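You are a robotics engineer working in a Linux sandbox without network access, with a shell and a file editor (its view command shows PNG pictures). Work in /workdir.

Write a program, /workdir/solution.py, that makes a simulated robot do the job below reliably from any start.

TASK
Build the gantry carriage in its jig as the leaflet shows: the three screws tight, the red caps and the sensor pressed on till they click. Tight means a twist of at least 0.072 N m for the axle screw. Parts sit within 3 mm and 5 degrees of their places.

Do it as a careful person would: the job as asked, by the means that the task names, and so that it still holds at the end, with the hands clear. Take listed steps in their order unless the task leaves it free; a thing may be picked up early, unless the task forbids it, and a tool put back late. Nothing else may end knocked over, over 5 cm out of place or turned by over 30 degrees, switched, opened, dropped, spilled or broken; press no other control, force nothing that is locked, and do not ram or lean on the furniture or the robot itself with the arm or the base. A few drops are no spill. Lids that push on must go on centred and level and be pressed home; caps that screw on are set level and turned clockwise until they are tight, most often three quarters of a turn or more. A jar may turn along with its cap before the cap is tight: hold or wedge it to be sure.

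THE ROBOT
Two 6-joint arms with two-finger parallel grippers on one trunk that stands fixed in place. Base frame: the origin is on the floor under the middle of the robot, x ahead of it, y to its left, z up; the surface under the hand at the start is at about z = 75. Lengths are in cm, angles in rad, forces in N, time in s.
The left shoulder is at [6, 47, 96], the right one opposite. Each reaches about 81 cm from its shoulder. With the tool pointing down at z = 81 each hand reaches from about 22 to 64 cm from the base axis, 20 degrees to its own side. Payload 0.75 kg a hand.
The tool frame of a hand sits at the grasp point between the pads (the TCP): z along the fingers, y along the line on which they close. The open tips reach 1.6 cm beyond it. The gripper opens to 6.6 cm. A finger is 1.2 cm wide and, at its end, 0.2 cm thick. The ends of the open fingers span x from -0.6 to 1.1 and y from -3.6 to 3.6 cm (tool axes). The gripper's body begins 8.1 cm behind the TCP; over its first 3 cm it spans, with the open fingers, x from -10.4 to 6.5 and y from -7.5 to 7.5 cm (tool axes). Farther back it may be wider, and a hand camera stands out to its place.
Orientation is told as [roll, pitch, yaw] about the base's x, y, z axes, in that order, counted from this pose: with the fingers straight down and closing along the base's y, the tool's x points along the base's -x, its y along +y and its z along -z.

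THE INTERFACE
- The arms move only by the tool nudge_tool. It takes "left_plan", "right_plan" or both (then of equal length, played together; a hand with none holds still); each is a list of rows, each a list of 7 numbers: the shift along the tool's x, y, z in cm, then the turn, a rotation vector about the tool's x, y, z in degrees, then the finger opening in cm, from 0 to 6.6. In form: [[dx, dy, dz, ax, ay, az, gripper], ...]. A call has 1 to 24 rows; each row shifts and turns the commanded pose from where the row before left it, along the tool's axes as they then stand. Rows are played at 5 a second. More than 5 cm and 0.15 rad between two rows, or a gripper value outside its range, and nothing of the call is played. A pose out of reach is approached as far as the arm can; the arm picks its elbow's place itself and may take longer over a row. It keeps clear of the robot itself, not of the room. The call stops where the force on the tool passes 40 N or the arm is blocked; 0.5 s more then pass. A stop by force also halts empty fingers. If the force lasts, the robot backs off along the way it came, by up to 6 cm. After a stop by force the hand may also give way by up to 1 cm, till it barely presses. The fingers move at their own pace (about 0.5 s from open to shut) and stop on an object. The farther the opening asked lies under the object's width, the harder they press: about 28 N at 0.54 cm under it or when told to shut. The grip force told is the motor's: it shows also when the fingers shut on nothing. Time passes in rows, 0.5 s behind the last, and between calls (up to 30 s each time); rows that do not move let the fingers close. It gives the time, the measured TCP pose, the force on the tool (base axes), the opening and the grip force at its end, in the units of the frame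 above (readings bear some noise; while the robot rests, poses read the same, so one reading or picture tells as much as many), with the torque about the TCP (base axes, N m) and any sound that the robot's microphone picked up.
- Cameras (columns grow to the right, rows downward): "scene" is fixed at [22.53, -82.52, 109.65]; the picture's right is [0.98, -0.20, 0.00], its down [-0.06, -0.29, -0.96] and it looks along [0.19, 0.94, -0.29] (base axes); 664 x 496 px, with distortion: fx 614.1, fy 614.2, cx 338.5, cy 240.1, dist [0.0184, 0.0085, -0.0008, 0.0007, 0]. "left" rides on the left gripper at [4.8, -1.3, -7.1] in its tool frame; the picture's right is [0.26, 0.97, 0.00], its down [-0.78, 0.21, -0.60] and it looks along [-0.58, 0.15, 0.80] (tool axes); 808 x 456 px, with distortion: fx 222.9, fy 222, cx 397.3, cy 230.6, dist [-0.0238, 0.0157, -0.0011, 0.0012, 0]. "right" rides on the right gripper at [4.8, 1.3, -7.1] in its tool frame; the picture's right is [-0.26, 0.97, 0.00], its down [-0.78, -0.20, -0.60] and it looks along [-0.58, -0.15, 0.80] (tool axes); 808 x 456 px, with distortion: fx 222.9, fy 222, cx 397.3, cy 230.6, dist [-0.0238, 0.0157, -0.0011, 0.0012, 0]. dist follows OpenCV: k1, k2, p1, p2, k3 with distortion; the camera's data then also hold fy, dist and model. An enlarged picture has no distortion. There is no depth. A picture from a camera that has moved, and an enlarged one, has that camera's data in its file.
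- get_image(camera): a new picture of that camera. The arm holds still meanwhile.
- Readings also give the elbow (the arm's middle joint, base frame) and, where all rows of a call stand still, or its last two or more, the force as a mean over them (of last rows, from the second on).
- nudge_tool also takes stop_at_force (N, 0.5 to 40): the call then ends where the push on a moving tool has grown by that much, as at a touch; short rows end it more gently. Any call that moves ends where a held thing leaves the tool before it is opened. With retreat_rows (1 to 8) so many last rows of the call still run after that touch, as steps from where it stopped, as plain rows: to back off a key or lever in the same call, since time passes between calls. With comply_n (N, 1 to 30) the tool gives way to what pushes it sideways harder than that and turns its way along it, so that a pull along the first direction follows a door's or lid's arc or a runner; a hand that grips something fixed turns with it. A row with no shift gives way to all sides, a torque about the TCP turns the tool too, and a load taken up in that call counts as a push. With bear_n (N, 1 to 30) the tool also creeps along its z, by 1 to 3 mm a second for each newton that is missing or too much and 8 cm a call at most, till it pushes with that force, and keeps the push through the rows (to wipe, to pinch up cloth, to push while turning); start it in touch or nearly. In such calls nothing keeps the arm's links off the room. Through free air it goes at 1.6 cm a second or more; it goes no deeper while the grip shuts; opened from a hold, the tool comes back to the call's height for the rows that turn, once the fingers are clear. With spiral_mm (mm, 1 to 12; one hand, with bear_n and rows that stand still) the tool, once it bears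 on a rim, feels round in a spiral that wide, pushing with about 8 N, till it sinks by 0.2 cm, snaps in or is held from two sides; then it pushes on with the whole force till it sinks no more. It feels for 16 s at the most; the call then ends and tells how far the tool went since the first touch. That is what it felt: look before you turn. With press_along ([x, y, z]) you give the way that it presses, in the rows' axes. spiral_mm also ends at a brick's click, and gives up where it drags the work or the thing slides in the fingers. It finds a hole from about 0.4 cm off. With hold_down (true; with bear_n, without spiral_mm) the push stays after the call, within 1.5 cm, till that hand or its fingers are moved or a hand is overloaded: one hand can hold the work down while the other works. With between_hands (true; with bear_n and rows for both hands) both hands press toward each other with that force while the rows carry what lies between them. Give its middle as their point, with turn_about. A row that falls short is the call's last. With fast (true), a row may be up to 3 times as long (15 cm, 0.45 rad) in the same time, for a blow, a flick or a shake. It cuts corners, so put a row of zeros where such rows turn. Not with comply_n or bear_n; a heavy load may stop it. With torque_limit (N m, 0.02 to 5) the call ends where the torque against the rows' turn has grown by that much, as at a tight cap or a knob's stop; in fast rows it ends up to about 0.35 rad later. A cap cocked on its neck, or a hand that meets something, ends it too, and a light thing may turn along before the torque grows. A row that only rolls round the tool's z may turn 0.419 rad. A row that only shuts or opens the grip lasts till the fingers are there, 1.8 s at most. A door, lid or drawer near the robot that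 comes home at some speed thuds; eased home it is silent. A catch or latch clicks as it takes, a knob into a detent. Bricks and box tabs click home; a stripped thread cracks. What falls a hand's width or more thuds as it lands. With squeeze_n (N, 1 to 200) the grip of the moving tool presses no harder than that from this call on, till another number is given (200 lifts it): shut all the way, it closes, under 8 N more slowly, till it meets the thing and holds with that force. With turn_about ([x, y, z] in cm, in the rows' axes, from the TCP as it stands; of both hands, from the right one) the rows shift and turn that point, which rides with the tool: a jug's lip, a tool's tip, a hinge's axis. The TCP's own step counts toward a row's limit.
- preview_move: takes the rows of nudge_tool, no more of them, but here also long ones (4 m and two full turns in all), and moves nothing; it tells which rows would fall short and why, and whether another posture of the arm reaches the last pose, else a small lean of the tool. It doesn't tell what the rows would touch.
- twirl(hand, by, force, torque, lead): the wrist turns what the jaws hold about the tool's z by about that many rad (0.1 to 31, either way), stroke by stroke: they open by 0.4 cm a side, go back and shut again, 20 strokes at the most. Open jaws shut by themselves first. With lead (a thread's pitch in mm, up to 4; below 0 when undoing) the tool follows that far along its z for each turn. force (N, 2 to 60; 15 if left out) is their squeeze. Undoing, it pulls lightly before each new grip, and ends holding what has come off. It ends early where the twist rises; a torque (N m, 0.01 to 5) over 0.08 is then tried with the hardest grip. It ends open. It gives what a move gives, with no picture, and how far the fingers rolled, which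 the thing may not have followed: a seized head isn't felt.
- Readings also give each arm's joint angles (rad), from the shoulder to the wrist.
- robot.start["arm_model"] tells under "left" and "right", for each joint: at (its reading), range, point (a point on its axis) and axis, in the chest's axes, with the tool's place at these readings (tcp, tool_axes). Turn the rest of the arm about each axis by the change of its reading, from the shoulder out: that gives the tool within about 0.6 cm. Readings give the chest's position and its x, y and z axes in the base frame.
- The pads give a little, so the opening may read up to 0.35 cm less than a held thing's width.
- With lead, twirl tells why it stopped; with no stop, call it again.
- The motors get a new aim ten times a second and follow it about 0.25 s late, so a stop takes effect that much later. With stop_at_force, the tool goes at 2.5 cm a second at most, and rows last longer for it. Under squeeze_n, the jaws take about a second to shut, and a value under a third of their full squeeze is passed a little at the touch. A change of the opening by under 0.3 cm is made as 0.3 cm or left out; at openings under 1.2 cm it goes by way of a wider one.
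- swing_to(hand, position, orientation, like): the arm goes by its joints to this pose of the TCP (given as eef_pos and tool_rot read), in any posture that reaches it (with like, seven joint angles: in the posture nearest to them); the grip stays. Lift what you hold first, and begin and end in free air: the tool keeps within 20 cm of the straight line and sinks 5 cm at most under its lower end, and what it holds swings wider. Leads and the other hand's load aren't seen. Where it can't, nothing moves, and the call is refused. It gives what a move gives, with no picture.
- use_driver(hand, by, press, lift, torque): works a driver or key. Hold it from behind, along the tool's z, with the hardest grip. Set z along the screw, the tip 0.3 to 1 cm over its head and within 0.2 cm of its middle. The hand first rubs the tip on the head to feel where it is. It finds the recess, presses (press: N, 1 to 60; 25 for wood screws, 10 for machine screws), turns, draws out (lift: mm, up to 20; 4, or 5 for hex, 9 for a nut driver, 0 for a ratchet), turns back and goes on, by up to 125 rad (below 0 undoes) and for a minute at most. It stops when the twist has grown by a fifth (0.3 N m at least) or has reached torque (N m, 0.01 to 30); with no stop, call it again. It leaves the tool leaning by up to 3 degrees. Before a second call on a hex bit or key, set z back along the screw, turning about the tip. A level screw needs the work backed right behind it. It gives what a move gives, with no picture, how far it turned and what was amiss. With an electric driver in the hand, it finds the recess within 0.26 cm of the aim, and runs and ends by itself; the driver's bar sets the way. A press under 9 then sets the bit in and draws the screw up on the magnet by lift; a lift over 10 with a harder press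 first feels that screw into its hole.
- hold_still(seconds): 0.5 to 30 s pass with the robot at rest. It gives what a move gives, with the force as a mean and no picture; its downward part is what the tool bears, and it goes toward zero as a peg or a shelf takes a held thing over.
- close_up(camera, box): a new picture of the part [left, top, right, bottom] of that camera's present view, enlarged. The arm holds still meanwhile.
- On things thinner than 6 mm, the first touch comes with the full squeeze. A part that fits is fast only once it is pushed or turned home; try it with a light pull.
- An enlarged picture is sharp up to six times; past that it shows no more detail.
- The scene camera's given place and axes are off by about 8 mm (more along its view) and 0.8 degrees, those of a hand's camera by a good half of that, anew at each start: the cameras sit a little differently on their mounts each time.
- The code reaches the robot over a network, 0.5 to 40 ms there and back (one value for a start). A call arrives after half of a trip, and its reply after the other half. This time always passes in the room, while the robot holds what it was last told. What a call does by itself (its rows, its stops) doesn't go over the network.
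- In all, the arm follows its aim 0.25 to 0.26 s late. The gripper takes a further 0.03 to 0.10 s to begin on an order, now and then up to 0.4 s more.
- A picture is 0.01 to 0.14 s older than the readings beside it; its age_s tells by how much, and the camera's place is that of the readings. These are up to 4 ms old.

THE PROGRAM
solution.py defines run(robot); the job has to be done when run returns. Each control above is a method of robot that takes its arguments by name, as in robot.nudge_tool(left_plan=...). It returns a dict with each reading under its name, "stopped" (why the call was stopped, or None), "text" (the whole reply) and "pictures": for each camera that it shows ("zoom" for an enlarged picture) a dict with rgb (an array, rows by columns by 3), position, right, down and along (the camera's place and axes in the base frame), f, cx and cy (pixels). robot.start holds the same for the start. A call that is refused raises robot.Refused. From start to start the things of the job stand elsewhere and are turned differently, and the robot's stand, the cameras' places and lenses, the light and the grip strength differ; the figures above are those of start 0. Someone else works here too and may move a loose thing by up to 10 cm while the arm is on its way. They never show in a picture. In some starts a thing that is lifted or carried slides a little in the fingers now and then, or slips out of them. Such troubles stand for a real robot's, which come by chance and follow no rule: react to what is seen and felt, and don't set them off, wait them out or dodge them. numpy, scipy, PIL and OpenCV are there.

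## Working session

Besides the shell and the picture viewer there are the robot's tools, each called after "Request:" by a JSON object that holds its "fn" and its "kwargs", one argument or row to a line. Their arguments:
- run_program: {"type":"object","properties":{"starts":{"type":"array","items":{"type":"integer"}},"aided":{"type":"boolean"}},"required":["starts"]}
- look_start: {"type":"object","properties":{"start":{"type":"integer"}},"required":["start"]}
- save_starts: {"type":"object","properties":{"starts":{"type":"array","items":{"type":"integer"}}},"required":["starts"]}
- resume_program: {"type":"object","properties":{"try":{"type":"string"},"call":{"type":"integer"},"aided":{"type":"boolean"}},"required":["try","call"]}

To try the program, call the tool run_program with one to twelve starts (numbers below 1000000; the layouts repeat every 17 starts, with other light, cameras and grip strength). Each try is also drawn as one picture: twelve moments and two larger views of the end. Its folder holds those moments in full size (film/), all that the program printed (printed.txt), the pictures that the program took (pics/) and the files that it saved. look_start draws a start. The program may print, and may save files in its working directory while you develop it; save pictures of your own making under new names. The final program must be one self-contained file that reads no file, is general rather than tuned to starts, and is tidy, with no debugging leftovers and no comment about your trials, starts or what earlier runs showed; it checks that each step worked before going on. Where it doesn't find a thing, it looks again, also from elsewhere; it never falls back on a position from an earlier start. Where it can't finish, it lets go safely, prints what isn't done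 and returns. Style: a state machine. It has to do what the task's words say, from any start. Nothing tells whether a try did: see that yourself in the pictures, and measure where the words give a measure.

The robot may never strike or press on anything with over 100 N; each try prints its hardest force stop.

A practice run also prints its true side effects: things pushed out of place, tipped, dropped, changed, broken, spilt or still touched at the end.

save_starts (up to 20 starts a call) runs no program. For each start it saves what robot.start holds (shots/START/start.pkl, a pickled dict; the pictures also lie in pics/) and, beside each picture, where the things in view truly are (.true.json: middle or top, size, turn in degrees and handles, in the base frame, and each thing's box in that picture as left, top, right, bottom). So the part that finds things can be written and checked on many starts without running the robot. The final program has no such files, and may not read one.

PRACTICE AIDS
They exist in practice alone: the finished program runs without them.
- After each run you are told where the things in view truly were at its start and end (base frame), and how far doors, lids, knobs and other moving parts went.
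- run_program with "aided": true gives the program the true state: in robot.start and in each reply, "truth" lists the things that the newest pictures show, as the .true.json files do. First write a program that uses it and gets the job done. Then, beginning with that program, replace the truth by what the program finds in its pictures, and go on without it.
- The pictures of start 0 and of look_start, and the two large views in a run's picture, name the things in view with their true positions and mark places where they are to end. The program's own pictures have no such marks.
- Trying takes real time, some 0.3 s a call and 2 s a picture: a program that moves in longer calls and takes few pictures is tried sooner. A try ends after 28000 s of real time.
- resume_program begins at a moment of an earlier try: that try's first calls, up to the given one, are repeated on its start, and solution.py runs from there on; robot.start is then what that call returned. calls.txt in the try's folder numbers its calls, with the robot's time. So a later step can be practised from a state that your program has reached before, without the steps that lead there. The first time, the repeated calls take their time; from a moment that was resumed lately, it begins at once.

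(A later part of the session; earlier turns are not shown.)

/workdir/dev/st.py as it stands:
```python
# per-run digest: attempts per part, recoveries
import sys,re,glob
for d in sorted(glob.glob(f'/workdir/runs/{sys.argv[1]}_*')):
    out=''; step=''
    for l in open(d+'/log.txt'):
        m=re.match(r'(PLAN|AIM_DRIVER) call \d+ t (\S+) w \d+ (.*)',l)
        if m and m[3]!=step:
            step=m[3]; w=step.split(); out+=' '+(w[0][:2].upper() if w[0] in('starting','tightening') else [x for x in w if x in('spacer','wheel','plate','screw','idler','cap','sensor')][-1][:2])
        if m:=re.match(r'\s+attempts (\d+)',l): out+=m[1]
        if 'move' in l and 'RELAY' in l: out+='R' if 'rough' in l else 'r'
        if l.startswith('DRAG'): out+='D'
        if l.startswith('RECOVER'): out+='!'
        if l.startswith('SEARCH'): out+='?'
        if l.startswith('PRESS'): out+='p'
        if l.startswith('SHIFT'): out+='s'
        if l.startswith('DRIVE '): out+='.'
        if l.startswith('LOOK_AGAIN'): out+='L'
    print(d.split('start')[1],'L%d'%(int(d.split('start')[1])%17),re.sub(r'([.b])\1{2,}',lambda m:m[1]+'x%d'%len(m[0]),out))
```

Request:
{"fn": "run_program", "kwargs": {
  "starts": [183,184,185,186,203,191,193,196,195,189,220,180]
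}}

```text
start 183: the program ran to its end; ended at 1031 s after 884 calls; force stops 0; side effects: none; picture: runs/063_start183/film.png
truly, at the start (base frame, cm): round spacer middle [56.9, 13.3, 75.5], turned -167.0 degrees; round spacer middle [56.9, -2.5, 75.5], turned 107.0 degrees; hexagon spacer middle [66.0, 27.9, 75.5], turned 15.0 degrees; round spacer middle [37.2, 29.5, 75.5], turned 96.0 degrees; round spacer middle [31.4, 0.8, 75.5], turned 110.0 degrees; hexagon spacer middle [46.2, 24.0, 75.5], turned -152.0 degrees; guide wheel middle [45.2, 15.2, 75.5], turned -58.0 degrees; guide wheel middle [39.2, 35.4, 75.5], turned 108.0 degrees; guide wheel middle [58.6, 18.7, 75.5], turned -82.0 degrees; tool plate middle [31.7, 14.9, 76.6], turned -92.0 degrees; belt idler middle [54.9, -10.5, 75.7], turned 103.0 degrees; belt idler middle [45.4, -37.0, 75.7], turned 162.0 degrees; axle screw middle [52.1, -15.0, 75.3], turned 30.0 degrees; axle screw middle [55.8, 4.5, 75.3], turned -52.0 degrees; axle screw middle [29.3, -15.7, 75.3], turned 170.0 degrees; idler cap middle [40.7, -37.1, 75.5], turned -43.0 degrees
truly, at the end (base frame, cm): round spacer middle [48.1, 0.1, 76.9], turned -132.0 degrees; round spacer middle [48.1, -8.3, 76.9], turned -40.0 degrees; hexagon spacer middle [40.9, -4.2, 76.9], turned -90.0 degrees; guide wheel middle [48.1, -8.4, 77.9], turned -6.0 degrees; guide wheel middle [48.1, 0.1, 77.9], turned -84.0 degrees; guide wheel middle [40.9, -4.2, 77.9], turned -127.0 degrees; tool plate middle [44.5, -4.2, 81.0], turned -90.0 degrees; belt idler middle [42.5, -7.9, 81.1], turned -161.0 degrees; belt idler middle [42.5, -0.3, 81.1], turned 99.0 degrees; axle screw middle [48.1, -8.4, 79.8], turned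 -102.0 degrees; axle screw middle [40.9, -4.2, 79.8], turned -1.0 degrees; axle screw middle [48.1, 0.0, 79.8], turned 120.0 degrees; idler cap middle [42.5, -0.4, 82.4], turned 178.0 degrees; idler cap middle [42.5, -8.0, 82.4], turned 1.0 degrees; home sensor middle [48.3, -4.1, 81.3], turned 91.0 degrees; cross screwdriver middle [56.5, -33.3, 85.1], turned -90.0 degrees
left 0 DONE calls 884 cpu 72 wall 1455 recov 0 | way [[42.0, -8.0, 89.0], [29.0, -45.0, 103.0], [29.0, -45.0, 103.0]] 3.5

start 184: the program ran to its end; ended at 907 s after 837 calls; force stops 0; side effects: none; picture: runs/063_start184/film.png
truly, at the start (base frame, cm): round spacer middle [31.7, -13.9, 75.5], turned 30.0 degrees; round spacer middle [48.6, -1.1, 75.5], turned -112.0 degrees; hexagon spacer middle [46.3, 18.2, 75.5], turned 47.0 degrees; round spacer middle [50.3, 19.2, 75.5], turned 103.0 degrees; round spacer middle [54.3, 10.5, 75.5], turned 167.0 degrees; hexagon spacer middle [22.7, 1.2, 75.5], turned 2.0 degrees; guide wheel middle [28.5, 5.9, 75.5], turned -80.0 degrees; guide wheel middle [39.8, 26.0, 75.5], turned -176.0 degrees; guide wheel middle [29.5, 34.2, 75.5], turned 67.0 degrees; tool plate middle [28.8, 21.3, 76.6], turned -101.0 degrees; belt idler middle [52.7, 5.5, 75.7], turned 11.0 degrees; belt idler middle [37.1, -19.5, 75.7], turned -152.0 degrees; axle screw middle [56.9, -1.6, 75.3], turned 74.0 degrees; axle screw middle [49.1, -9.0, 75.3], turned 126.0 degrees; axle screw middle [31.3, -25.8, 75.3], turned 101.0 degrees; idler cap middle [21.3, -32.1, 75.5], turned 138.0 degrees
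truly, at the end (base frame, cm): round spacer middle [43.1, -3.4, 76.9], turned 159.0 degrees; round spacer middle [43.1, -3.4, 79.0], turned -129.0 degrees; hexagon spacer middle [35.9, 0.8, 76.9], turned 150.0 degrees; round spacer middle [43.1, 5.0, 76.9], turned 167.0 degrees; round spacer middle [43.1, 5.0, 79.0], turned 158.0 degrees; hexagon spacer middle [35.9, 0.8, 79.0], turned -150.0 degrees; guide wheel middle [43.1, -3.4, 77.9], turned 129.0 degrees; guide wheel middle [35.9, 0.8, 77.9], turned -94.0 degrees; guide wheel middle [43.1, 5.0, 77.9], turned 160.0 degrees; tool plate middle [25.0, 15.6, 76.6], turned -101.0 degrees; belt idler middle [52.7, 5.5, 75.7], turned 11.0 degrees; belt idler middle [37.1, -19.5, 75.7], turned -152.0 degrees; axle screw middle [56.9, -1.6, 75.3], turned 74.0 degrees; axle screw middle [49.1, -9.0, 75.3], turned 126.0 degrees; axle screw middle [31.3, -25.8, 75.3], turned 101.0 degrees; idler cap middle [21.3, -32.1, 75.5], turned 138.0 degrees
left 14 DONE calls 837 cpu 73 wall 1008 recov 0 | way [[29.0, -45.0, 106.0], [29.0, -45.0, 103.0], [29.0, -45.0, 103.0]] 3.5

start 185: the program ran to its end; ended at 1100 s after 982 calls; force stops 0; side effects: none; picture: runs/063_start185/film.png
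truly, at the start (base frame, cm): round spacer middle [46.3, 6.6, 75.5], turned 81.0 degrees; round spacer middle [38.2, -16.2, 75.5], turned -166.0 degrees; hexagon spacer middle [27.1, 0.6, 75.5], turned -81.0 degrees; round spacer middle [41.1, 10.6, 75.5], turned 105.0 degrees; round spacer middle [27.3, 5.0, 75.5], turned 139.0 degrees; hexagon spacer middle [46.3, 11.0, 75.5], turned 16.0 degrees; guide wheel middle [26.5, -10.8, 75.5], turned -28.0 degrees; guide wheel middle [36.3, 34.8, 75.5], turned -108.0 degrees; guide wheel middle [46.7, 32.7, 75.5], turned 67.0 degrees; tool plate middle [28.2, 17.9, 76.6], turned -86.0 degrees; belt idler middle [50.9, -6.7, 75.7], turned 110.0 degrees; belt idler middle [32.0, -27.8, 75.7], turned -143.0 degrees; axle screw middle [23.1, -18.7, 75.3], turned -54.0 degrees; axle screw middle [39.1, -35.6, 75.3], turned -56.0 degrees; axle screw middle [39.2, -40.9, 75.3], turned 1.0 degrees; idler cap middle [53.9, -15.3, 75.5], turned 111.0 degrees
truly, at the end (base frame, cm): hexagon spacer middle [35.8, -4.2, 76.9], turned -90.0 degrees; round spacer middle [43.1, -8.4, 76.9], turned -10.0 degrees; guide wheel middle [43.0, -8.5, 77.9], turned 51.0 degrees; guide wheel middle [35.9, -4.2, 77.9], turned 76.0 degrees; tool plate middle [39.4, -4.2, 81.0], turned -90.0 degrees; belt idler middle [37.5, -8.0, 81.1], turned -164.0 degrees; belt idler middle [37.4, -0.4, 81.1], turned 125.0 degrees; axle screw middle [35.9, -4.2, 79.8], turned 5.0 degrees; axle screw middle [43.1, -8.4, 79.8], turned 130.0 degrees; axle screw middle [43.1, 0.0, 79.8], turned 152.0 degrees; idler cap middle [37.5, -8.0, 82.4], turned -15.0 degrees; idler cap middle [37.4, -0.4, 82.4], turned -98.0 degrees; home sensor middle [43.2,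 -4.2, 81.3], turned 90.0 degrees; cross screwdriver middle [51.5, -33.3, 85.1], turned -90.0 degrees; electric cross screwdriver middle [51.3, -24.8, 90.9], turned -90.0 degrees; way bar (green end pushed in: it drives in; red: o middle [50.9, -24.9, 85.8], slid to 0.5 (shut -0.5, open 0.5)
truly, parts that move: way bar (green end pushed in: it drives in; red: o slides from -5 (shut) to 5 (open) mm: 5 at the start, 5 to 5 on the way, 5 at the end
left 0 DONE calls 982 cpu 76 wall 1606 recov 0 | way [[37.0, -8.0, 90.0], [29.0, -45.0, 103.0], [29.0, -45.0, 103.0]] 3.5

start 186: the program ran to its end; ended at 1152 s after 973 calls; force stops 0; side effects: none; picture: runs/063_start186/film.png
truly, at the start (base frame, cm): round spacer middle [47.5, 34.3, 75.5], turned -3.0 degrees; round spacer middle [41.5, 32.1, 75.5], turned -117.0 degrees; hexagon spacer middle [57.6, 23.7, 75.5], turned -85.0 degrees; round spacer middle [55.5, 32.9, 75.5], turned 65.0 degrees; round spacer middle [30.5, 36.2, 75.5], turned 46.0 degrees; hexagon spacer middle [53.2, 20.9, 75.5], turned -128.0 degrees; guide wheel middle [28.9, 13.8, 75.5], turned -173.0 degrees; guide wheel middle [57.5, 4.5, 75.5], turned -122.0 degrees; guide wheel middle [46.7, 18.4, 75.5], turned -160.0 degrees; tool plate middle [30.7, 24.7, 76.6], turned -91.0 degrees; belt idler middle [29.0, -31.0, 75.7], turned -83.0 degrees; belt idler middle [26.4, 3.2, 75.7], turned -69.0 degrees; axle screw middle [29.9, -10.5, 75.3], turned -41.0 degrees; axle screw middle [31.8, -18.2, 75.3], turned 83.0 degrees; axle screw middle [62.8, -3.7, 75.3], turned 88.0 degrees; idler cap middle [41.3, -26.8, 75.5], turned -132.0 degrees
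truly, at the end (base frame, cm): round spacer middle [48.2, 10.0, 79.0], turned -162.0 degrees; round spacer middle [48.2, 10.0, 76.9], turned 102.0 degrees; hexagon spacer middle [40.9, 5.8, 76.9], turned -150.0 degrees; guide wheel middle [48.2, 10.0, 77.9], turned -37.0 degrees; guide wheel middle [40.9, 5.8, 77.9], turned 162.0 degrees; guide wheel middle [48.2, 1.6, 77.9], turned -31.0 degrees; tool plate middle [44.5, 5.8, 81.0], turned -90.0 degrees; belt idler middle [42.5, 2.0, 81.1], turned 139.0 degrees; belt idler middle [42.5, 9.7, 81.1], turned 81.0 degrees; axle screw middle [40.9, 5.8, 79.8], turned 28.0 degrees; axle screw middle [48.1, 10.0, 79.8], turned -126.0 degrees; axle screw middle [48.1, 1.6, 79.8], turned 58.0 degrees; idler cap middle [42.6, 9.7, 82.4], turned -11.0 degrees; idler cap middle [42.5, 2.1, 82.4], turned -98.0 degrees; home sensor middle [48.3, 5.8, 81.3], turned 90.0 degrees; cross screwdriver middle [56.5, -23.3, 85.1], turned -90.0 degrees
left 0 DONE calls 973 cpu 104 wall 1665 recov 2 | way [[43.0, 1.0, 89.0], [29.0, -45.0, 103.0], [29.0, -45.0, 103.0]] 3.5

start 203: the program ran to its end; ended at 1263 s after 1052 calls; force stops 0; side effects: none; picture: runs/063_start203/film.png
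truly, at the start (base frame, cm): round spacer middle [47.5, 34.3, 75.5], turned -3.0 degrees; round spacer middle [41.5, 32.1, 75.5], turned -117.0 degrees; hexagon spacer middle [57.6, 23.7, 75.5], turned -85.0 degrees; round spacer middle [55.5, 32.9, 75.5], turned 65.0 degrees; round spacer middle [30.5, 36.2, 75.5], turned 46.0 degrees; hexagon spacer middle [53.2, 20.9, 75.5], turned -128.0 degrees; guide wheel middle [28.9, 13.8, 75.5], turned -173.0 degrees; guide wheel middle [57.5, 4.5, 75.5], turned -122.0 degrees; guide wheel middle [46.7, 18.4, 75.5], turned -160.0 degrees; tool plate middle [30.7, 24.7, 76.6], turned -91.0 degrees; belt idler middle [29.0, -31.0, 75.7], turned -83.0 degrees; belt idler middle [26.4, 3.2, 75.7], turned -69.0 degrees; axle screw middle [29.9, -10.5, 75.3], turned -41.0 degrees; axle screw middle [31.8, -18.2, 75.3], turned 83.0 degrees; axle screw middle [62.8, -3.7, 75.3], turned 88.0 degrees; idler cap middle [41.3, -26.8, 75.5], turned -132.0 degrees
truly, at the end (base frame, cm): round spacer middle [48.1, 1.6, 76.9], turned 121.0 degrees; round spacer middle [48.0, 10.0, 76.9], turned -8.0 degrees; hexagon spacer middle [40.9, 5.9, 76.9], turned -150.0 degrees; guide wheel middle [48.1, 10.0, 77.9], turned -37.0 degrees; guide wheel middle [40.9, 5.9, 77.9], turned 161.0 degrees; guide wheel middle [48.1, 1.7, 77.9], turned 79.0 degrees; tool plate middle [44.5, 5.9, 81.0], turned -90.0 degrees; belt idler middle [42.5, 2.1, 81.1], turned 95.0 degrees; belt idler middle [42.5, 9.6, 81.1], turned 66.0 degrees; axle screw middle [48.1, 1.6, 79.8], turned 113.0 degrees; axle screw middle [48.1, 10.0, 79.8], turned -123.0 degrees; axle screw middle [40.9, 5.8, 79.8], turned -159.0 degrees; idler cap middle [42.5, 9.7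, 82.4], turned 49.0 degrees; idler cap middle [42.5, 2.1, 82.4], turned -82.0 degrees; home sensor middle [48.3, 5.8, 81.3], turned 90.0 degrees; cross screwdriver middle [56.5, -23.3, 85.1], turned -90.0 degrees
left 0 DONE calls 1052 cpu 120 wall 1729 recov 3 | way [[43.0, 2.0, 90.0], [29.0, -45.0, 103.0], [29.0, -45.0, 103.0]] 3.5

start 191: the program ran to its end; ended at 1035 s after 983 calls; force stops 0; side effects: none; picture: runs/063_start191/film.png
truly, at the start (base frame, cm): round spacer middle [56.0, 21.5, 75.5], turned 177.0 degrees; round spacer middle [58.3, 42.2, 75.5], turned -107.0 degrees; hexagon spacer middle [44.5, 22.0, 75.5], turned -97.0 degrees; round spacer middle [44.5, -6.2, 75.5], turned 132.0 degrees; round spacer middle [57.3, -3.7, 75.5], turned 3.0 degrees; hexagon spacer middle [60.5, 15.5, 75.5], turned 151.0 degrees; guide wheel middle [48.6, 36.4, 75.5], turned 68.0 degrees; guide wheel middle [58.5, 8.7, 75.5], turned -23.0 degrees; guide wheel middle [35.9, 42.3, 75.5], turned 124.0 degrees; tool plate middle [32.4, 27.2, 76.6], turned -111.0 degrees; belt idler middle [31.7, 12.9, 75.7], turned -14.0 degrees; belt idler middle [28.4, -4.6, 75.7], turned -25.0 degrees; axle screw middle [53.8, -6.3, 75.3], turned -5.0 degrees; axle screw middle [43.2, -24.9, 75.3], turned 144.0 degrees; axle screw middle [45.2, -5.0, 75.4], turned -166.0 degrees; idler cap middle [57.6, 0.9, 75.5], turned 9.0 degrees
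truly, at the end (base frame, cm): round spacer middle [48.2, 1.6, 76.9], turned 52.0 degrees; round spacer middle [48.2, 10.0, 76.9], turned -83.0 degrees; hexagon spacer middle [41.0, 5.8, 76.9], turned 150.0 degrees; round spacer middle [30.1, -0.7, 75.8], turned -44.0 degrees; round spacer middle [48.2, 10.0, 79.0], turned 47.0 degrees; hexagon spacer middle [60.5, 15.5, 75.5], turned 151.0 degrees; guide wheel middle [48.2, 1.6, 77.9], turned -179.0 degrees; guide wheel middle [41.0, 5.8, 77.9], turned -103.0 degrees; guide wheel middle [48.2, 10.0, 77.9], turned -23.0 degrees; tool plate middle [32.4, 27.2, 76.6], turned -111.0 degrees; belt idler middle [31.7, 12.9, 75.7], turned -14.0 degrees; belt idler middle [28.4, -4.6, 75.7], turned -25.0 degrees; axle screw middle [53.8, -6.3, 75.3], turned -5.0 degrees; axle screw middle [43.2, -24.9, 75.3], turned 144.0 degrees; axle screw middle [50.0, -36.2, 75.3], turned 92.0 degrees; idler cap middle [41.1, 35.7, 75.5], turned -140.0 degrees
left 16 DONE calls 983 cpu 83 wall 1086 recov 1 | way [[29.0, -45.0, 106.0], [29.0, -45.0, 103.0], [29.0, -45.0, 103.0]] 3.5

start 193: the program ran to its end; ended at 1033 s after 887 calls; force stops 0; side effects: none; picture: runs/063_start193/film.png
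truly, at the start (base frame, cm): round spacer middle [30.0, -1.2, 75.5], turned 79.0 degrees; round spacer middle [30.8, -7.9, 75.5], turned -163.0 degrees; hexagon spacer middle [60.8, 8.9, 75.5], turned -99.0 degrees; round spacer middle [37.6, -21.5, 75.5], turned -153.0 degrees; round spacer middle [53.1, 5.7, 75.5], turned 127.0 degrees; hexagon spacer middle [49.7, 35.9, 75.5], turned 32.0 degrees; guide wheel middle [41.7, 32.3, 75.5], turned 21.0 degrees; guide wheel middle [62.5, 15.7, 75.5], turned -15.0 degrees; guide wheel middle [54.6, 28.6, 75.5], turned 142.0 degrees; tool plate middle [36.4, 17.3, 76.6], turned 60.0 degrees; belt idler middle [40.3, -36.2, 75.7], turned -120.0 degrees; belt idler middle [38.9, -30.4, 75.7], turned -173.0 degrees; axle screw middle [54.6, -12.1, 75.3], turned 52.0 degrees; axle screw middle [59.2, -13.1, 75.3], turned 23.0 degrees; axle screw middle [61.6, -0.4, 75.3], turned -38.0 degrees; idler cap middle [56.7, -7.3, 75.5], turned 163.0 degrees
truly, at the end (base frame, cm): round spacer middle [48.1, 0.0, 76.9], turned -166.0 degrees; round spacer middle [48.1, 0.0, 79.0], turned 102.0 degrees; hexagon spacer middle [40.9, -4.2, 76.9], turned 150.0 degrees; guide wheel middle [48.1, 0.0, 77.9], turned 146.0 degrees; guide wheel middle [40.9, -4.2, 77.9], turned -93.0 degrees; guide wheel middle [48.1, -8.4, 77.9], turned 172.0 degrees; tool plate middle [44.5, -4.2, 81.0], turned -90.0 degrees; belt idler middle [42.5, -8.0, 81.1], turned 117.0 degrees; belt idler middle [42.5, -0.4, 81.1], turned 59.0 degrees; axle screw middle [40.9, -4.3, 79.8], turned 53.0 degrees; axle screw middle [48.1, -8.4, 79.8], turned 152.0 degrees; axle screw middle [48.1, 0.0, 79.8], turned -60.0 degrees; idler cap middle [42.5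, -8.0, 82.4], turned -103.0 degrees; idler cap middle [42.5, -0.4, 82.4], turned 90.0 degrees; home sensor middle [48.3, -4.2, 81.3], turned 90.0 degrees; cross screwdriver middle [56.5, -33.3, 85.1], turned -90.0 degrees
left 0 DONE calls 887 cpu 80 wall 1462 recov 0 | way [[43.0, -8.0, 89.0], [29.0, -45.0, 103.0], [29.0, -45.0, 103.0]] 3.5

start 196: the program ran to its end; ended at 1156 s after 1001 calls; force stops 0; side effects: none; picture: runs/063_start196/film.png
truly, at the start (base frame, cm): round spacer middle [27.1, -9.5, 75.5], turned 35.0 degrees; round spacer middle [43.2, 15.3, 75.5], turned 42.0 degrees; hexagon spacer middle [55.1, -5.0, 75.5], turned 140.0 degrees; round spacer middle [55.9, -13.0, 75.5], turned 166.0 degrees; round spacer middle [54.8, 4.0, 75.5], turned -94.0 degrees; hexagon spacer middle [50.9, -16.2, 75.5], turned 3.0 degrees; guide wheel middle [45.7, 5.2, 75.5], turned 12.0 degrees; guide wheel middle [29.1, 2.0, 75.5], turned 137.0 degrees; guide wheel middle [50.2, 19.9, 75.5], turned -154.0 degrees; tool plate middle [30.9, 15.0, 76.6], turned 49.0 degrees; belt idler middle [33.9, -47.1, 75.7], turned -85.0 degrees; belt idler middle [32.4, -28.5, 75.7], turned -35.0 degrees; axle screw middle [50.5, -10.0, 75.3], turned -4.0 degrees; axle screw middle [39.7, -25.6, 75.3], turned -15.0 degrees; axle screw middle [48.1, -2.6, 75.3], turned -39.0 degrees; idler cap middle [28.8, -39.5, 75.5], turned 125.0 degrees
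truly, at the end (base frame, cm): round spacer middle [43.1, -5.1, 76.9], turned -127.0 degrees; hexagon spacer middle [35.9, -9.3, 76.9], turned -30.0 degrees; guide wheel middle [43.1, -13.4, 77.9], turned -124.0 degrees; guide wheel middle [43.1, -5.0, 77.9], turned -35.0 degrees; guide wheel middle [35.9, -9.3, 77.9], turned 90.0 degrees; tool plate middle [39.5, -9.3, 81.0], turned -90.0 degrees; belt idler middle [33.9, -47.1, 75.7], turned -85.0 degrees; belt idler middle [32.4, -28.5, 75.7], turned -35.0 degrees; axle screw middle [60.4, -10.0, 75.4], turned -112.0 degrees; axle screw middle [43.1, -5.0, 80.3], turned -54.0 degrees; axle screw middle [43.2, -13.4, 80.3], turned 140.0 degrees; idler cap middle [28.8, -39.5, 75.5], turned 125.0 degrees; idler cap middle [21.9, -2.9, 75.5], turned -7.0 degrees; home sensor middle [25.3, -16.6, 75.8], turned 84.0 degrees; cross screwdriver middle [51.5, -38.3, 85.1], turned -90.0 degrees; electric cross screwdriver middle [51.4, -30.0, 90.9], turned -90.0 degrees
left 11 DONE calls 1001 cpu 117 wall 1291 recov 2 | way [[49.0, -19.0, 101.0], [29.0, -45.0, 103.0], [29.0, -45.0, 103.0]] 3.5

start 195: the program ran to its end; ended at 863 s after 795 calls; force stops 0; side effects: none; picture: runs/063_start195/film.png
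truly, at the start (base frame, cm): round spacer middle [29.4, -11.7, 75.5], turned 11.0 degrees; round spacer middle [43.1, 35.2, 75.5], turned -116.0 degrees; hexagon spacer middle [35.4, 6.4, 75.5], turned 164.0 degrees; round spacer middle [60.3, -3.8, 75.5], turned -175.0 degrees; round spacer middle [64.5, -14.8, 75.5], turned -86.0 degrees; hexagon spacer middle [59.3, -10.9, 75.5], turned -143.0 degrees; guide wheel middle [44.8, 9.9, 75.5], turned -140.0 degrees; guide wheel middle [52.5, 18.8, 75.5], turned -91.0 degrees; guide wheel middle [54.9, 5.8, 75.5], turned 24.0 degrees; tool plate middle [38.1, 24.1, 76.6], turned 167.0 degrees; belt idler middle [38.8, -31.6, 75.7], turned -49.0 degrees; belt idler middle [43.0, -20.0, 75.7], turned -130.0 degrees; axle screw middle [30.3, 8.3, 75.3], turned 179.0 degrees; axle screw middle [30.0, 2.6, 75.3], turned 171.0 degrees; axle screw middle [37.4, -16.7, 75.3], turned -161.0 degrees; idler cap middle [57.3, -14.8, 75.5], turned 92.0 degrees
truly, at the end (base frame, cm): round spacer middle [48.2, 0.0, 76.9], turned -157.0 degrees; round spacer middle [48.2, 0.0, 79.0], turned 66.0 degrees; hexagon spacer middle [40.9, -4.2, 76.9], turned 150.0 degrees; round spacer middle [48.2, -8.4, 76.9], turned 121.0 degrees; round spacer middle [48.2, -8.4, 79.0], turned 12.0 degrees; hexagon spacer middle [41.0, -4.1, 79.0], turned -90.0 degrees; guide wheel middle [48.1, 0.0, 77.9], turned -45.0 degrees; guide wheel middle [48.2, -8.4, 77.9], turned 169.0 degrees; guide wheel middle [41.0, -4.2, 77.9], turned -10.0 degrees; tool plate middle [30.1, 26.8, 76.6], turned 165.0 degrees; belt idler middle [38.8, -31.6, 75.7], turned -49.0 degrees; belt idler middle [43.0, -20.0, 75.7], turned -130.0 degrees; axle screw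 middle [30.3, 8.3, 75.3], turned 179.0 degrees; axle screw middle [30.0, 2.6, 75.3], turned 171.0 degrees; axle screw middle [37.4, -16.7, 75.3], turned -161.0 degrees; idler cap middle [57.3, -14.8, 75.5], turned 92.0 degrees
left 14 DONE calls 795 cpu 61 wall 964 recov 0 | way [[29.0, -45.0, 106.0], [29.0, -45.0, 103.0], [29.0, -45.0, 103.0]] 3.5

start 189: the program ran to its end; ended at 1146 s after 1007 calls; force stops 0; side effects: none; picture: runs/063_start189/film.png
truly, at the start (base frame, cm): round spacer middle [55.0, -9.8, 75.5], turned -167.0 degrees; round spacer middle [36.2, 17.9, 75.5], turned -166.0 degrees; hexagon spacer middle [56.3, 35.3, 75.5], turned -36.0 degrees; round spacer middle [23.7, 3.4, 75.5], turned 50.0 degrees; round spacer middle [31.9, 33.5, 75.5], turned -17.0 degrees; hexagon spacer middle [37.5, 13.9, 75.5], turned -122.0 degrees; guide wheel middle [39.7, 34.4, 75.5], turned -7.0 degrees; guide wheel middle [49.7, 6.4, 75.5], turned -130.0 degrees; guide wheel middle [46.5, 40.2, 75.5], turned -69.0 degrees; tool plate middle [25.5, 20.8, 76.6], turned -90.0 degrees; belt idler middle [22.4, -1.6, 75.7], turned -159.0 degrees; belt idler middle [29.6, 2.6, 75.7], turned -78.0 degrees; axle screw middle [51.9, -1.2, 75.3], turned 75.0 degrees; axle screw middle [31.7, -13.7, 75.3], turned 178.0 degrees; axle screw middle [26.0, -4.2, 75.3], turned 149.0 degrees; idler cap middle [59.1, -3.3, 75.5], turned -58.0 degrees
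truly, at the end (base frame, cm): round spacer middle [43.1, 5.0, 79.0], turned -62.0 degrees; round spacer middle [43.0, 5.0, 76.9], turned 75.0 degrees; round spacer middle [43.0, -3.4, 76.9], turned 120.0 degrees; hexagon spacer middle [35.8, 0.8, 76.9], turned 150.0 degrees; guide wheel middle [43.0, -3.4, 77.9], turned 160.0 degrees; guide wheel middle [35.8, 0.8, 77.9], turned 93.0 degrees; guide wheel middle [43.1, 5.0, 77.9], turned 0.0 degrees; tool plate middle [39.5, 0.8, 81.0], turned -90.0 degrees; belt idler middle [37.5, 4.6, 81.1], turned -87.0 degrees; belt idler middle [37.5, -3.0, 81.1], turned -39.0 degrees; axle screw middle [35.9, 0.8, 79.8], turned 108.0 degrees; axle screw middle [43.1, -3.4, 79.8], turned 118.0 degrees; axle screw middle [43.1, 5.0, 79.8], turned 117.0 degrees; idler cap middle [37.5, -3.0, 82.4], turned -89.0 degrees; idler cap middle [37.5, 4.6, 82.4], turned -31.0 degrees; home sensor middle [43.3, 0.8, 81.3], turned 90.0 degrees
left 0 DONE calls 1007 cpu 83 wall 1581 recov 0 | way [[36.0, -3.0, 89.0], [29.0, -45.0, 103.0], [29.0, -45.0, 103.0]] 3.5

start 220: the program ran to its end; ended at 680 s after 649 calls; force stops 4, the hardest at 53 N; side effects: none; picture: runs/063_start220/film.png
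truly, at the start (base frame, cm): round spacer middle [47.5, 34.3, 75.5], turned -3.0 degrees; round spacer middle [41.5, 32.1, 75.5], turned -117.0 degrees; hexagon spacer middle [57.6, 23.7, 75.5], turned -85.0 degrees; round spacer middle [55.5, 32.9, 75.5], turned 65.0 degrees; round spacer middle [30.5, 36.2, 75.5], turned 46.0 degrees; hexagon spacer middle [53.2, 20.9, 75.5], turned -128.0 degrees; guide wheel middle [28.9, 13.8, 75.5], turned -173.0 degrees; guide wheel middle [57.5, 4.5, 75.5], turned -122.0 degrees; guide wheel middle [46.7, 18.4, 75.5], turned -160.0 degrees; tool plate middle [30.7, 24.7, 76.6], turned -91.0 degrees; belt idler middle [29.0, -31.0, 75.7], turned -83.0 degrees; belt idler middle [26.4, 3.2, 75.7], turned -70.0 degrees; axle screw middle [29.9, -10.5, 75.3], turned -41.0 degrees; axle screw middle [31.8, -18.2, 75.3], turned 83.0 degrees; axle screw middle [62.8, -3.7, 75.3], turned 88.0 degrees; idler cap middle [41.3, -26.8, 75.5], turned -132.0 degrees
truly, at the end (base frame, cm): round spacer middle [47.5, 34.3, 75.5], turned -3.0 degrees; round spacer middle [41.5, 32.1, 75.5], turned -117.0 degrees; hexagon spacer middle [57.6, 23.7, 75.5], turned -85.0 degrees; round spacer middle [55.5, 32.9, 75.5], turned 65.0 degrees; round spacer middle [30.5, 36.2, 75.5], turned 46.0 degrees; hexagon spacer middle [53.2, 20.9, 75.5], turned -128.0 degrees; guide wheel middle [28.9, 13.8, 75.5], turned -173.0 degrees; guide wheel middle [57.5, 4.5, 75.5], turned -122.0 degrees; guide wheel middle [46.7, 18.4, 75.5], turned -160.0 degrees; tool plate middle [30.7, 24.7, 76.6], turned -91.0 degrees; belt idler middle [29.0, -31.0, 75.7], turned -83.0 degrees; belt idler middle [26.4, 3.2, 75.7], turned -70.0 degrees; axle screw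 middle [29.9, -10.5, 75.3], turned -41.0 degrees; axle screw middle [31.8, -18.2, 75.3], turned 83.0 degrees; axle screw middle [63.5, -3.6, 75.3], turned 121.0 degrees; idler cap middle [41.3, -26.8, 75.5], turned -132.0 degrees
left 23 DONE calls 649 cpu 116 wall 712 recov 34 | lower round spacer on the rear left post: it found no way there; nothing moved

start 180: the program ran to its end; ended at 902 s after 806 calls; force stops 0; side effects: none; picture: runs/063_start180/film.png
truly, at the start (base frame, cm): round spacer middle [30.5, -19.4, 75.5], turned -173.0 degrees; round spacer middle [46.3, -21.0, 75.5], turned 128.0 degrees; hexagon spacer middle [53.6, -2.8, 75.5], turned -168.0 degrees; round spacer middle [23.5, -12.6, 75.5], turned -91.0 degrees; round spacer middle [28.0, -9.8, 75.5], turned -39.0 degrees; hexagon spacer middle [27.3, 25.7, 75.5], turned 47.0 degrees; guide wheel middle [41.2, 2.1, 75.5], turned -31.0 degrees; guide wheel middle [51.1, 4.7, 75.5], turned 80.0 degrees; guide wheel middle [41.5, 17.6, 75.5], turned -72.0 degrees; tool plate middle [29.6, 9.9, 76.6], turned -99.0 degrees; belt idler middle [25.1, -19.6, 75.7], turned 82.0 degrees; belt idler middle [58.0, -33.0, 75.7], turned -154.0 degrees; axle screw middle [32.1, -9.8, 75.7], turned -164.0 degrees; axle screw middle [56.2, -10.6, 75.3], turned 131.0 degrees; axle screw middle [41.3, -41.4, 75.3], turned -37.0 degrees; idler cap middle [37.3, -30.8, 75.5], turned -15.0 degrees
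truly, at the end (base frame, cm): round spacer middle [43.1, -5.0, 79.0], turned -141.0 degrees; hexagon spacer middle [35.9, -9.2, 79.0], turned 89.0 degrees; round spacer middle [43.0, -13.4, 79.0], turned -26.0 degrees; round spacer middle [43.1, -5.0, 76.9], turned 68.0 degrees; hexagon spacer middle [35.9, -9.2, 76.9], turned -151.0 degrees; guide wheel middle [43.1, -5.0, 77.9], turned -11.0 degrees; guide wheel middle [43.0, -13.4, 77.9], turned -50.0 degrees; guide wheel middle [35.9, -9.2, 77.9], turned 65.0 degrees; tool plate middle [39.5, -9.2, 81.0], turned -90.0 degrees; belt idler middle [25.1, -19.6, 75.7], turned 82.0 degrees; belt idler middle [28.8, -30.8, 75.7], turned -95.0 degrees; axle screw middle [35.9, -9.2, 79.8], turned -12.0 degrees; axle screw middle [43.1, -5.0, 79.8], turned -180.0 degrees; axle screw middle [43.1, -13.4, 79.8], turned 126.0 degrees; idler cap middle [37.3, -30.8, 75.5], turned -15.0 degrees; idler cap middle [52.7, -18.0, 75.5], turned 117.0 degrees
left 7 DONE calls 806 cpu 68 wall 1203 recov 26 | way [[51.0, -30.0, 99.0], [29.0, -45.0, 103.0], [29.0, -45.0, 103.0]] 3.5
```

```bash
cd /workdir/runs; python3 ../dev/st.py 063; for r in 184 195; do echo == $r; awk '/^PLAN.*tool plate/{f=1} f' 063_start$r/log.txt | grep -v "pic #\|way \[" | cut -c1-170 | head -40; done
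```

```text
180 L10 R sp1 sp1 sp1 wh1 wh1 wh1 sp1 sp1p sp1 pl sc1 scr1 scr1 TI. TI. TI.!!!!!!!!!!!!!!!!!!!!!!!!!!
183 L13  sp1 sp1 sp1 wh1 wh1 wh1 sp1 sp1 sp1 pl sc1 scr1 scr1 TI. TI. TI. id2 id1 ser1 ca1 ca2
184 L14 R sp1 sp1 sp1 wh1 wh1 wh1 sp1 sp1 sp1 pl?????
185 L15  sp1 sp1 sp1 wh1 wh1 wh1 sp2 sp?2 sp1L pl sc1 sc1 scr1 TI. TI. TI. id1 id1 serr2 ca1 ca1p
186 L16 R!R!RR sp1 sp2 sp1 wh1 wh1 wh1 sp1 sp1 sp1 pl scr2 sc1 sc1 TI. TI. TI. id1 id1 serr1 ca1 ca5
189 L2 R sp1 sp2 sp1 wh1 wh1 wh1 sp1 sp?1 sp1 pl sc1 scr1 scr1 TI. TI. TI. id1 id1 serr2 ca1 ca1
191 L4 R??R!RR sp1 sp1 sp1 wh1 wh2 wh1 sp1 sp?????
193 L6 R sp1 sp1 sp1 wh1 wh1 wh1 sp1 sp2 sp1 pl scr2 sc1 scr1 TI. TI. TI. id1 id1 ser1 ca1 ca1
195 L8  sp1 sp1 sp2 wh2 wh1 wh1 sp1 sp1 sp1 pl?????
196 L9 RR!RR sp1 sp1 sp1 wh1 wh1 wh1 sp1 sp2 sp1 pl sc1 scr1 scR!?????
203 L16 R!RR?R!R!R sp1 sp1 sp1 wh1 wh1 wh1 sp1 sp1 sp1 pl scr1 sc1 sc1 TI. TI. TI. id2 id1 serr1 ca2p ca1
220 L16 R!RR!R!R!R!?R!R!R!!R!?R!R!R! sp!!!!!!!!!!!!!!!!!!!!!
== 184
PLAN call 426 t 514.9 w 622 tool plate
    move left tool plate FIT  1.3 [28.34 21.5  75.04] [39.41  1.01 79.54] tilts [15, 15]
SIGHT_POSTS call 426 t 514.9 w 622 
    support 0.95 [ 0.84 -0.59  0.6 ] [-0.29 -0.12 -0.05]
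APPROACH call 430 t 524.0 w 628 
    located 0.06 [-9.95 -9.47  0.04]
NEXT_STEP call 435 t 527.8 w 634 
PLAN call 435 t 527.8 w 634 tool plate
    no move for []
SEARCH call 435 t 527.8 w 634 
    identify round spacer 0.12 0.58 [ 26.68 -20.34  75.54] grey
    identify axle screw 0.41 0.49 [ 26.47 -20.33  75.43] grey
    identify idler cap 0.98 0.95 [ 23.41 -22.22  75.59] red
parts [0, 0, 0, 0, 3, 2, 2, 1]
NEXT_STEP call 518 t 617.6 w 711 
PLAN call 518 t 617.6 w 711 tool plate
    no move for []
SEARCH call 518 t 617.6 w 711 
    identify round spacer 0.04 0.52 [30.06 20.18 75.54] grey
    identify axle screw 0.44 0.50 [29.56 21.03 75.43] grey
    identify round spacer 0.14 0.58 [63.69 37.52 75.54] grey
    identify axle screw 0.44 0.51 [63.93 37.77 75.43] grey
    identify round spacer 0.06 0.60 [20.25 21.91 75.54] grey
    identify axle screw 0.40 0.50 [21.47 22.51 75.43] grey
    identify round spacer 0.04 0.43 [28.19 10.08 75.54] grey
    identify axle screw 0.40 0.49 [28.63 10.03 75.43] grey
    identify round spacer 0.04 0.38 [28.33  9.93 75.54] grey
    identify axle screw 0.40 0.32 [28.54  9.85 75.43] grey
    identify round spacer 0.07 0.77 [59.65 -3.1  75.54] grey
    identify axle screw 0.40 0.54 [60.64 -2.99 75.43] grey
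    identify round spacer 0.15 0.52 [28.32 10.1  75.54] grey
    identify guide wheel 0.04 0.67 [28.91 10.05 75.59] grey
    identify axle screw 0.57 0.57 [29.01 10.31 75.43] grey
    identify round spacer 0.09 0.59 [64.06 38.   75.54] grey
    identify axle screw 0.43 0.46 [63.99 37.79 75.43] grey
    identify round spacer 0.06 0.65 [33.09  9.38 75.54] grey
    identify axle screw 0.73 0.97 [32.9   8.01 75.43] grey
    identify round spacer 0.21 0.47 [30.1  20.37 75.54] grey
    identify axle screw 0.40 0.53 [30.51 20.31 75.43] grey
    identify round spacer 0.06 0.44 [21.78 22.18 75.54] grey
== 195
PLAN call 401 t 479.7 w 590 tool plate
    move left tool plate FIT  2.6 [39.05 23.48 74.96] [44.93 -5.05 79.46] tilts [35, 35]
SIGHT_POSTS call 401 t 479.7 w 590 
    support 0.96 [-1.1  -1.06  0.28] [-0.38  0.27 -0.21]
APPROACH call 406 t 490.9 w 597 
    located 0.21 [1.36 5.18 0.32]
NEXT_STEP call 411 t 495.9 w 604 
PLAN call 411 t 495.9 w 604 tool plate
    no move for []
SEARCH call 411 t 495.9 w 604 
    identify round spacer 0.08 0.49 [ 46.05 -32.29  75.46] grey
    identify axle screw 0.42 0.37 [ 46.35 -31.84  75.35] grey
    identify hexagon spacer 0.26 0.39 [ 54.09 -18.9   75.46] yellow
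    identify round spacer 0.14 0.34 [ 45.8  -28.85  75.46] grey
    identify axle screw 0.40 0.41 [ 45.61 -28.45  75.35] grey
    identify idler cap 0.98 0.97 [ 26.52 -25.73  75.51] red
parts [0, 0, 0, 0, 3, 2, 2, 1]
NEXT_STEP call 497 t 585.1 w 686 
PLAN call 497 t 585.1 w 686 tool plate
    no move for []
SEARCH call 497 t 585.1 w 686 
    identify round spacer 0.04 0.45 [37.63 29.02 75.46] grey
    identify axle screw 0.40 0.50 [37.75 29.54 75.35] grey
    identify round spacer 0.15 0.51 [67.45 29.65 75.46] grey
    identify axle screw 0.42 0.46 [68.01 30.08 75.35] grey
    identify round spacer 0.03 0.38 [34.82 20.52 75.46] grey
    identify axle screw 0.40 0.35 [35.68 20.79 75.35] grey
    identify round spacer 0.07 0.49 [34.91 20.42 75.46] grey
    identify axle screw 0.40 0.37 [34.72 20.27 75.35] grey
    identify round spacer 0.05 0.74 [66.52 29.71 75.46] grey
    identify axle screw 0.40 0.57 [67.95 30.3  75.35] grey
    identify round spacer 0.04 0.78 [38.83 29.43 75.46] grey
    identify axle screw 0.40 0.36 [37.88 28.86 75.35] grey
    identify round spacer 0.17 0.49 [35.5  20.59 75.46] grey
    identify axle screw 0.47 0.53 [36.32 20.83 75.35] grey
    identify round spacer 0.10 0.57 [68.24 30.11 75.46] grey
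    identify axle screw 0.41 0.42 [68.35 29.9  75.35] grey
    identify round spacer 0.10 0.54 [85.55 29.57 75.46] grey
    identify guide wheel 0.04 0.66 [85.51 29.71 75.51] grey
    identify axle screw 0.50 0.52 [85.76 29.57 75.35] grey
```

```bash
cd /workdir/runs; for r in 184 195; do awk '/^PLAN.*tool plate/{f=1} f' 063_start$r/log.txt | grep -n "pic #" | head -12 | tr -d '\n' | sed 's/ \+/ /g'; echo; done; cat ../dev/m.py
```

```text
5: pic #1369: pic #13710: pic #13812: pic #13919: pic #14020: pic #14121: pic #14222: pic #14323: pic #14424: pic #14525: pic #14626: pic #147
6: pic #12910: pic #13011: pic #13113: pic #13220: pic #13321: pic #13422: pic #13523: pic #13624: pic #13725: pic #13826: pic #13927: pic #140
# m.py "run:idx,idx run:idx" cols width gamma
from off import *
ims=[]
for spec in sys.argv[1].split():
    run,idx=spec.split(':'); R=Run(run if 'start' in run else run.replace('_','_start'))
    ims+=[R.show(i%len(R.L),float(sys.argv[4]) if len(sys.argv)>4 else 1) for i in eval('np.r_[%s]'%idx.replace('-',':'))]
mont(ims,cols=int(sys.argv[2]),w=int(sys.argv[3]))
```

```bash
cd /workdir/dev; python3 m.py "063_184:137,138,139,140,142,143 063_195:130,131,132,133,135,136" 3 560
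```

```text
(no output)
```

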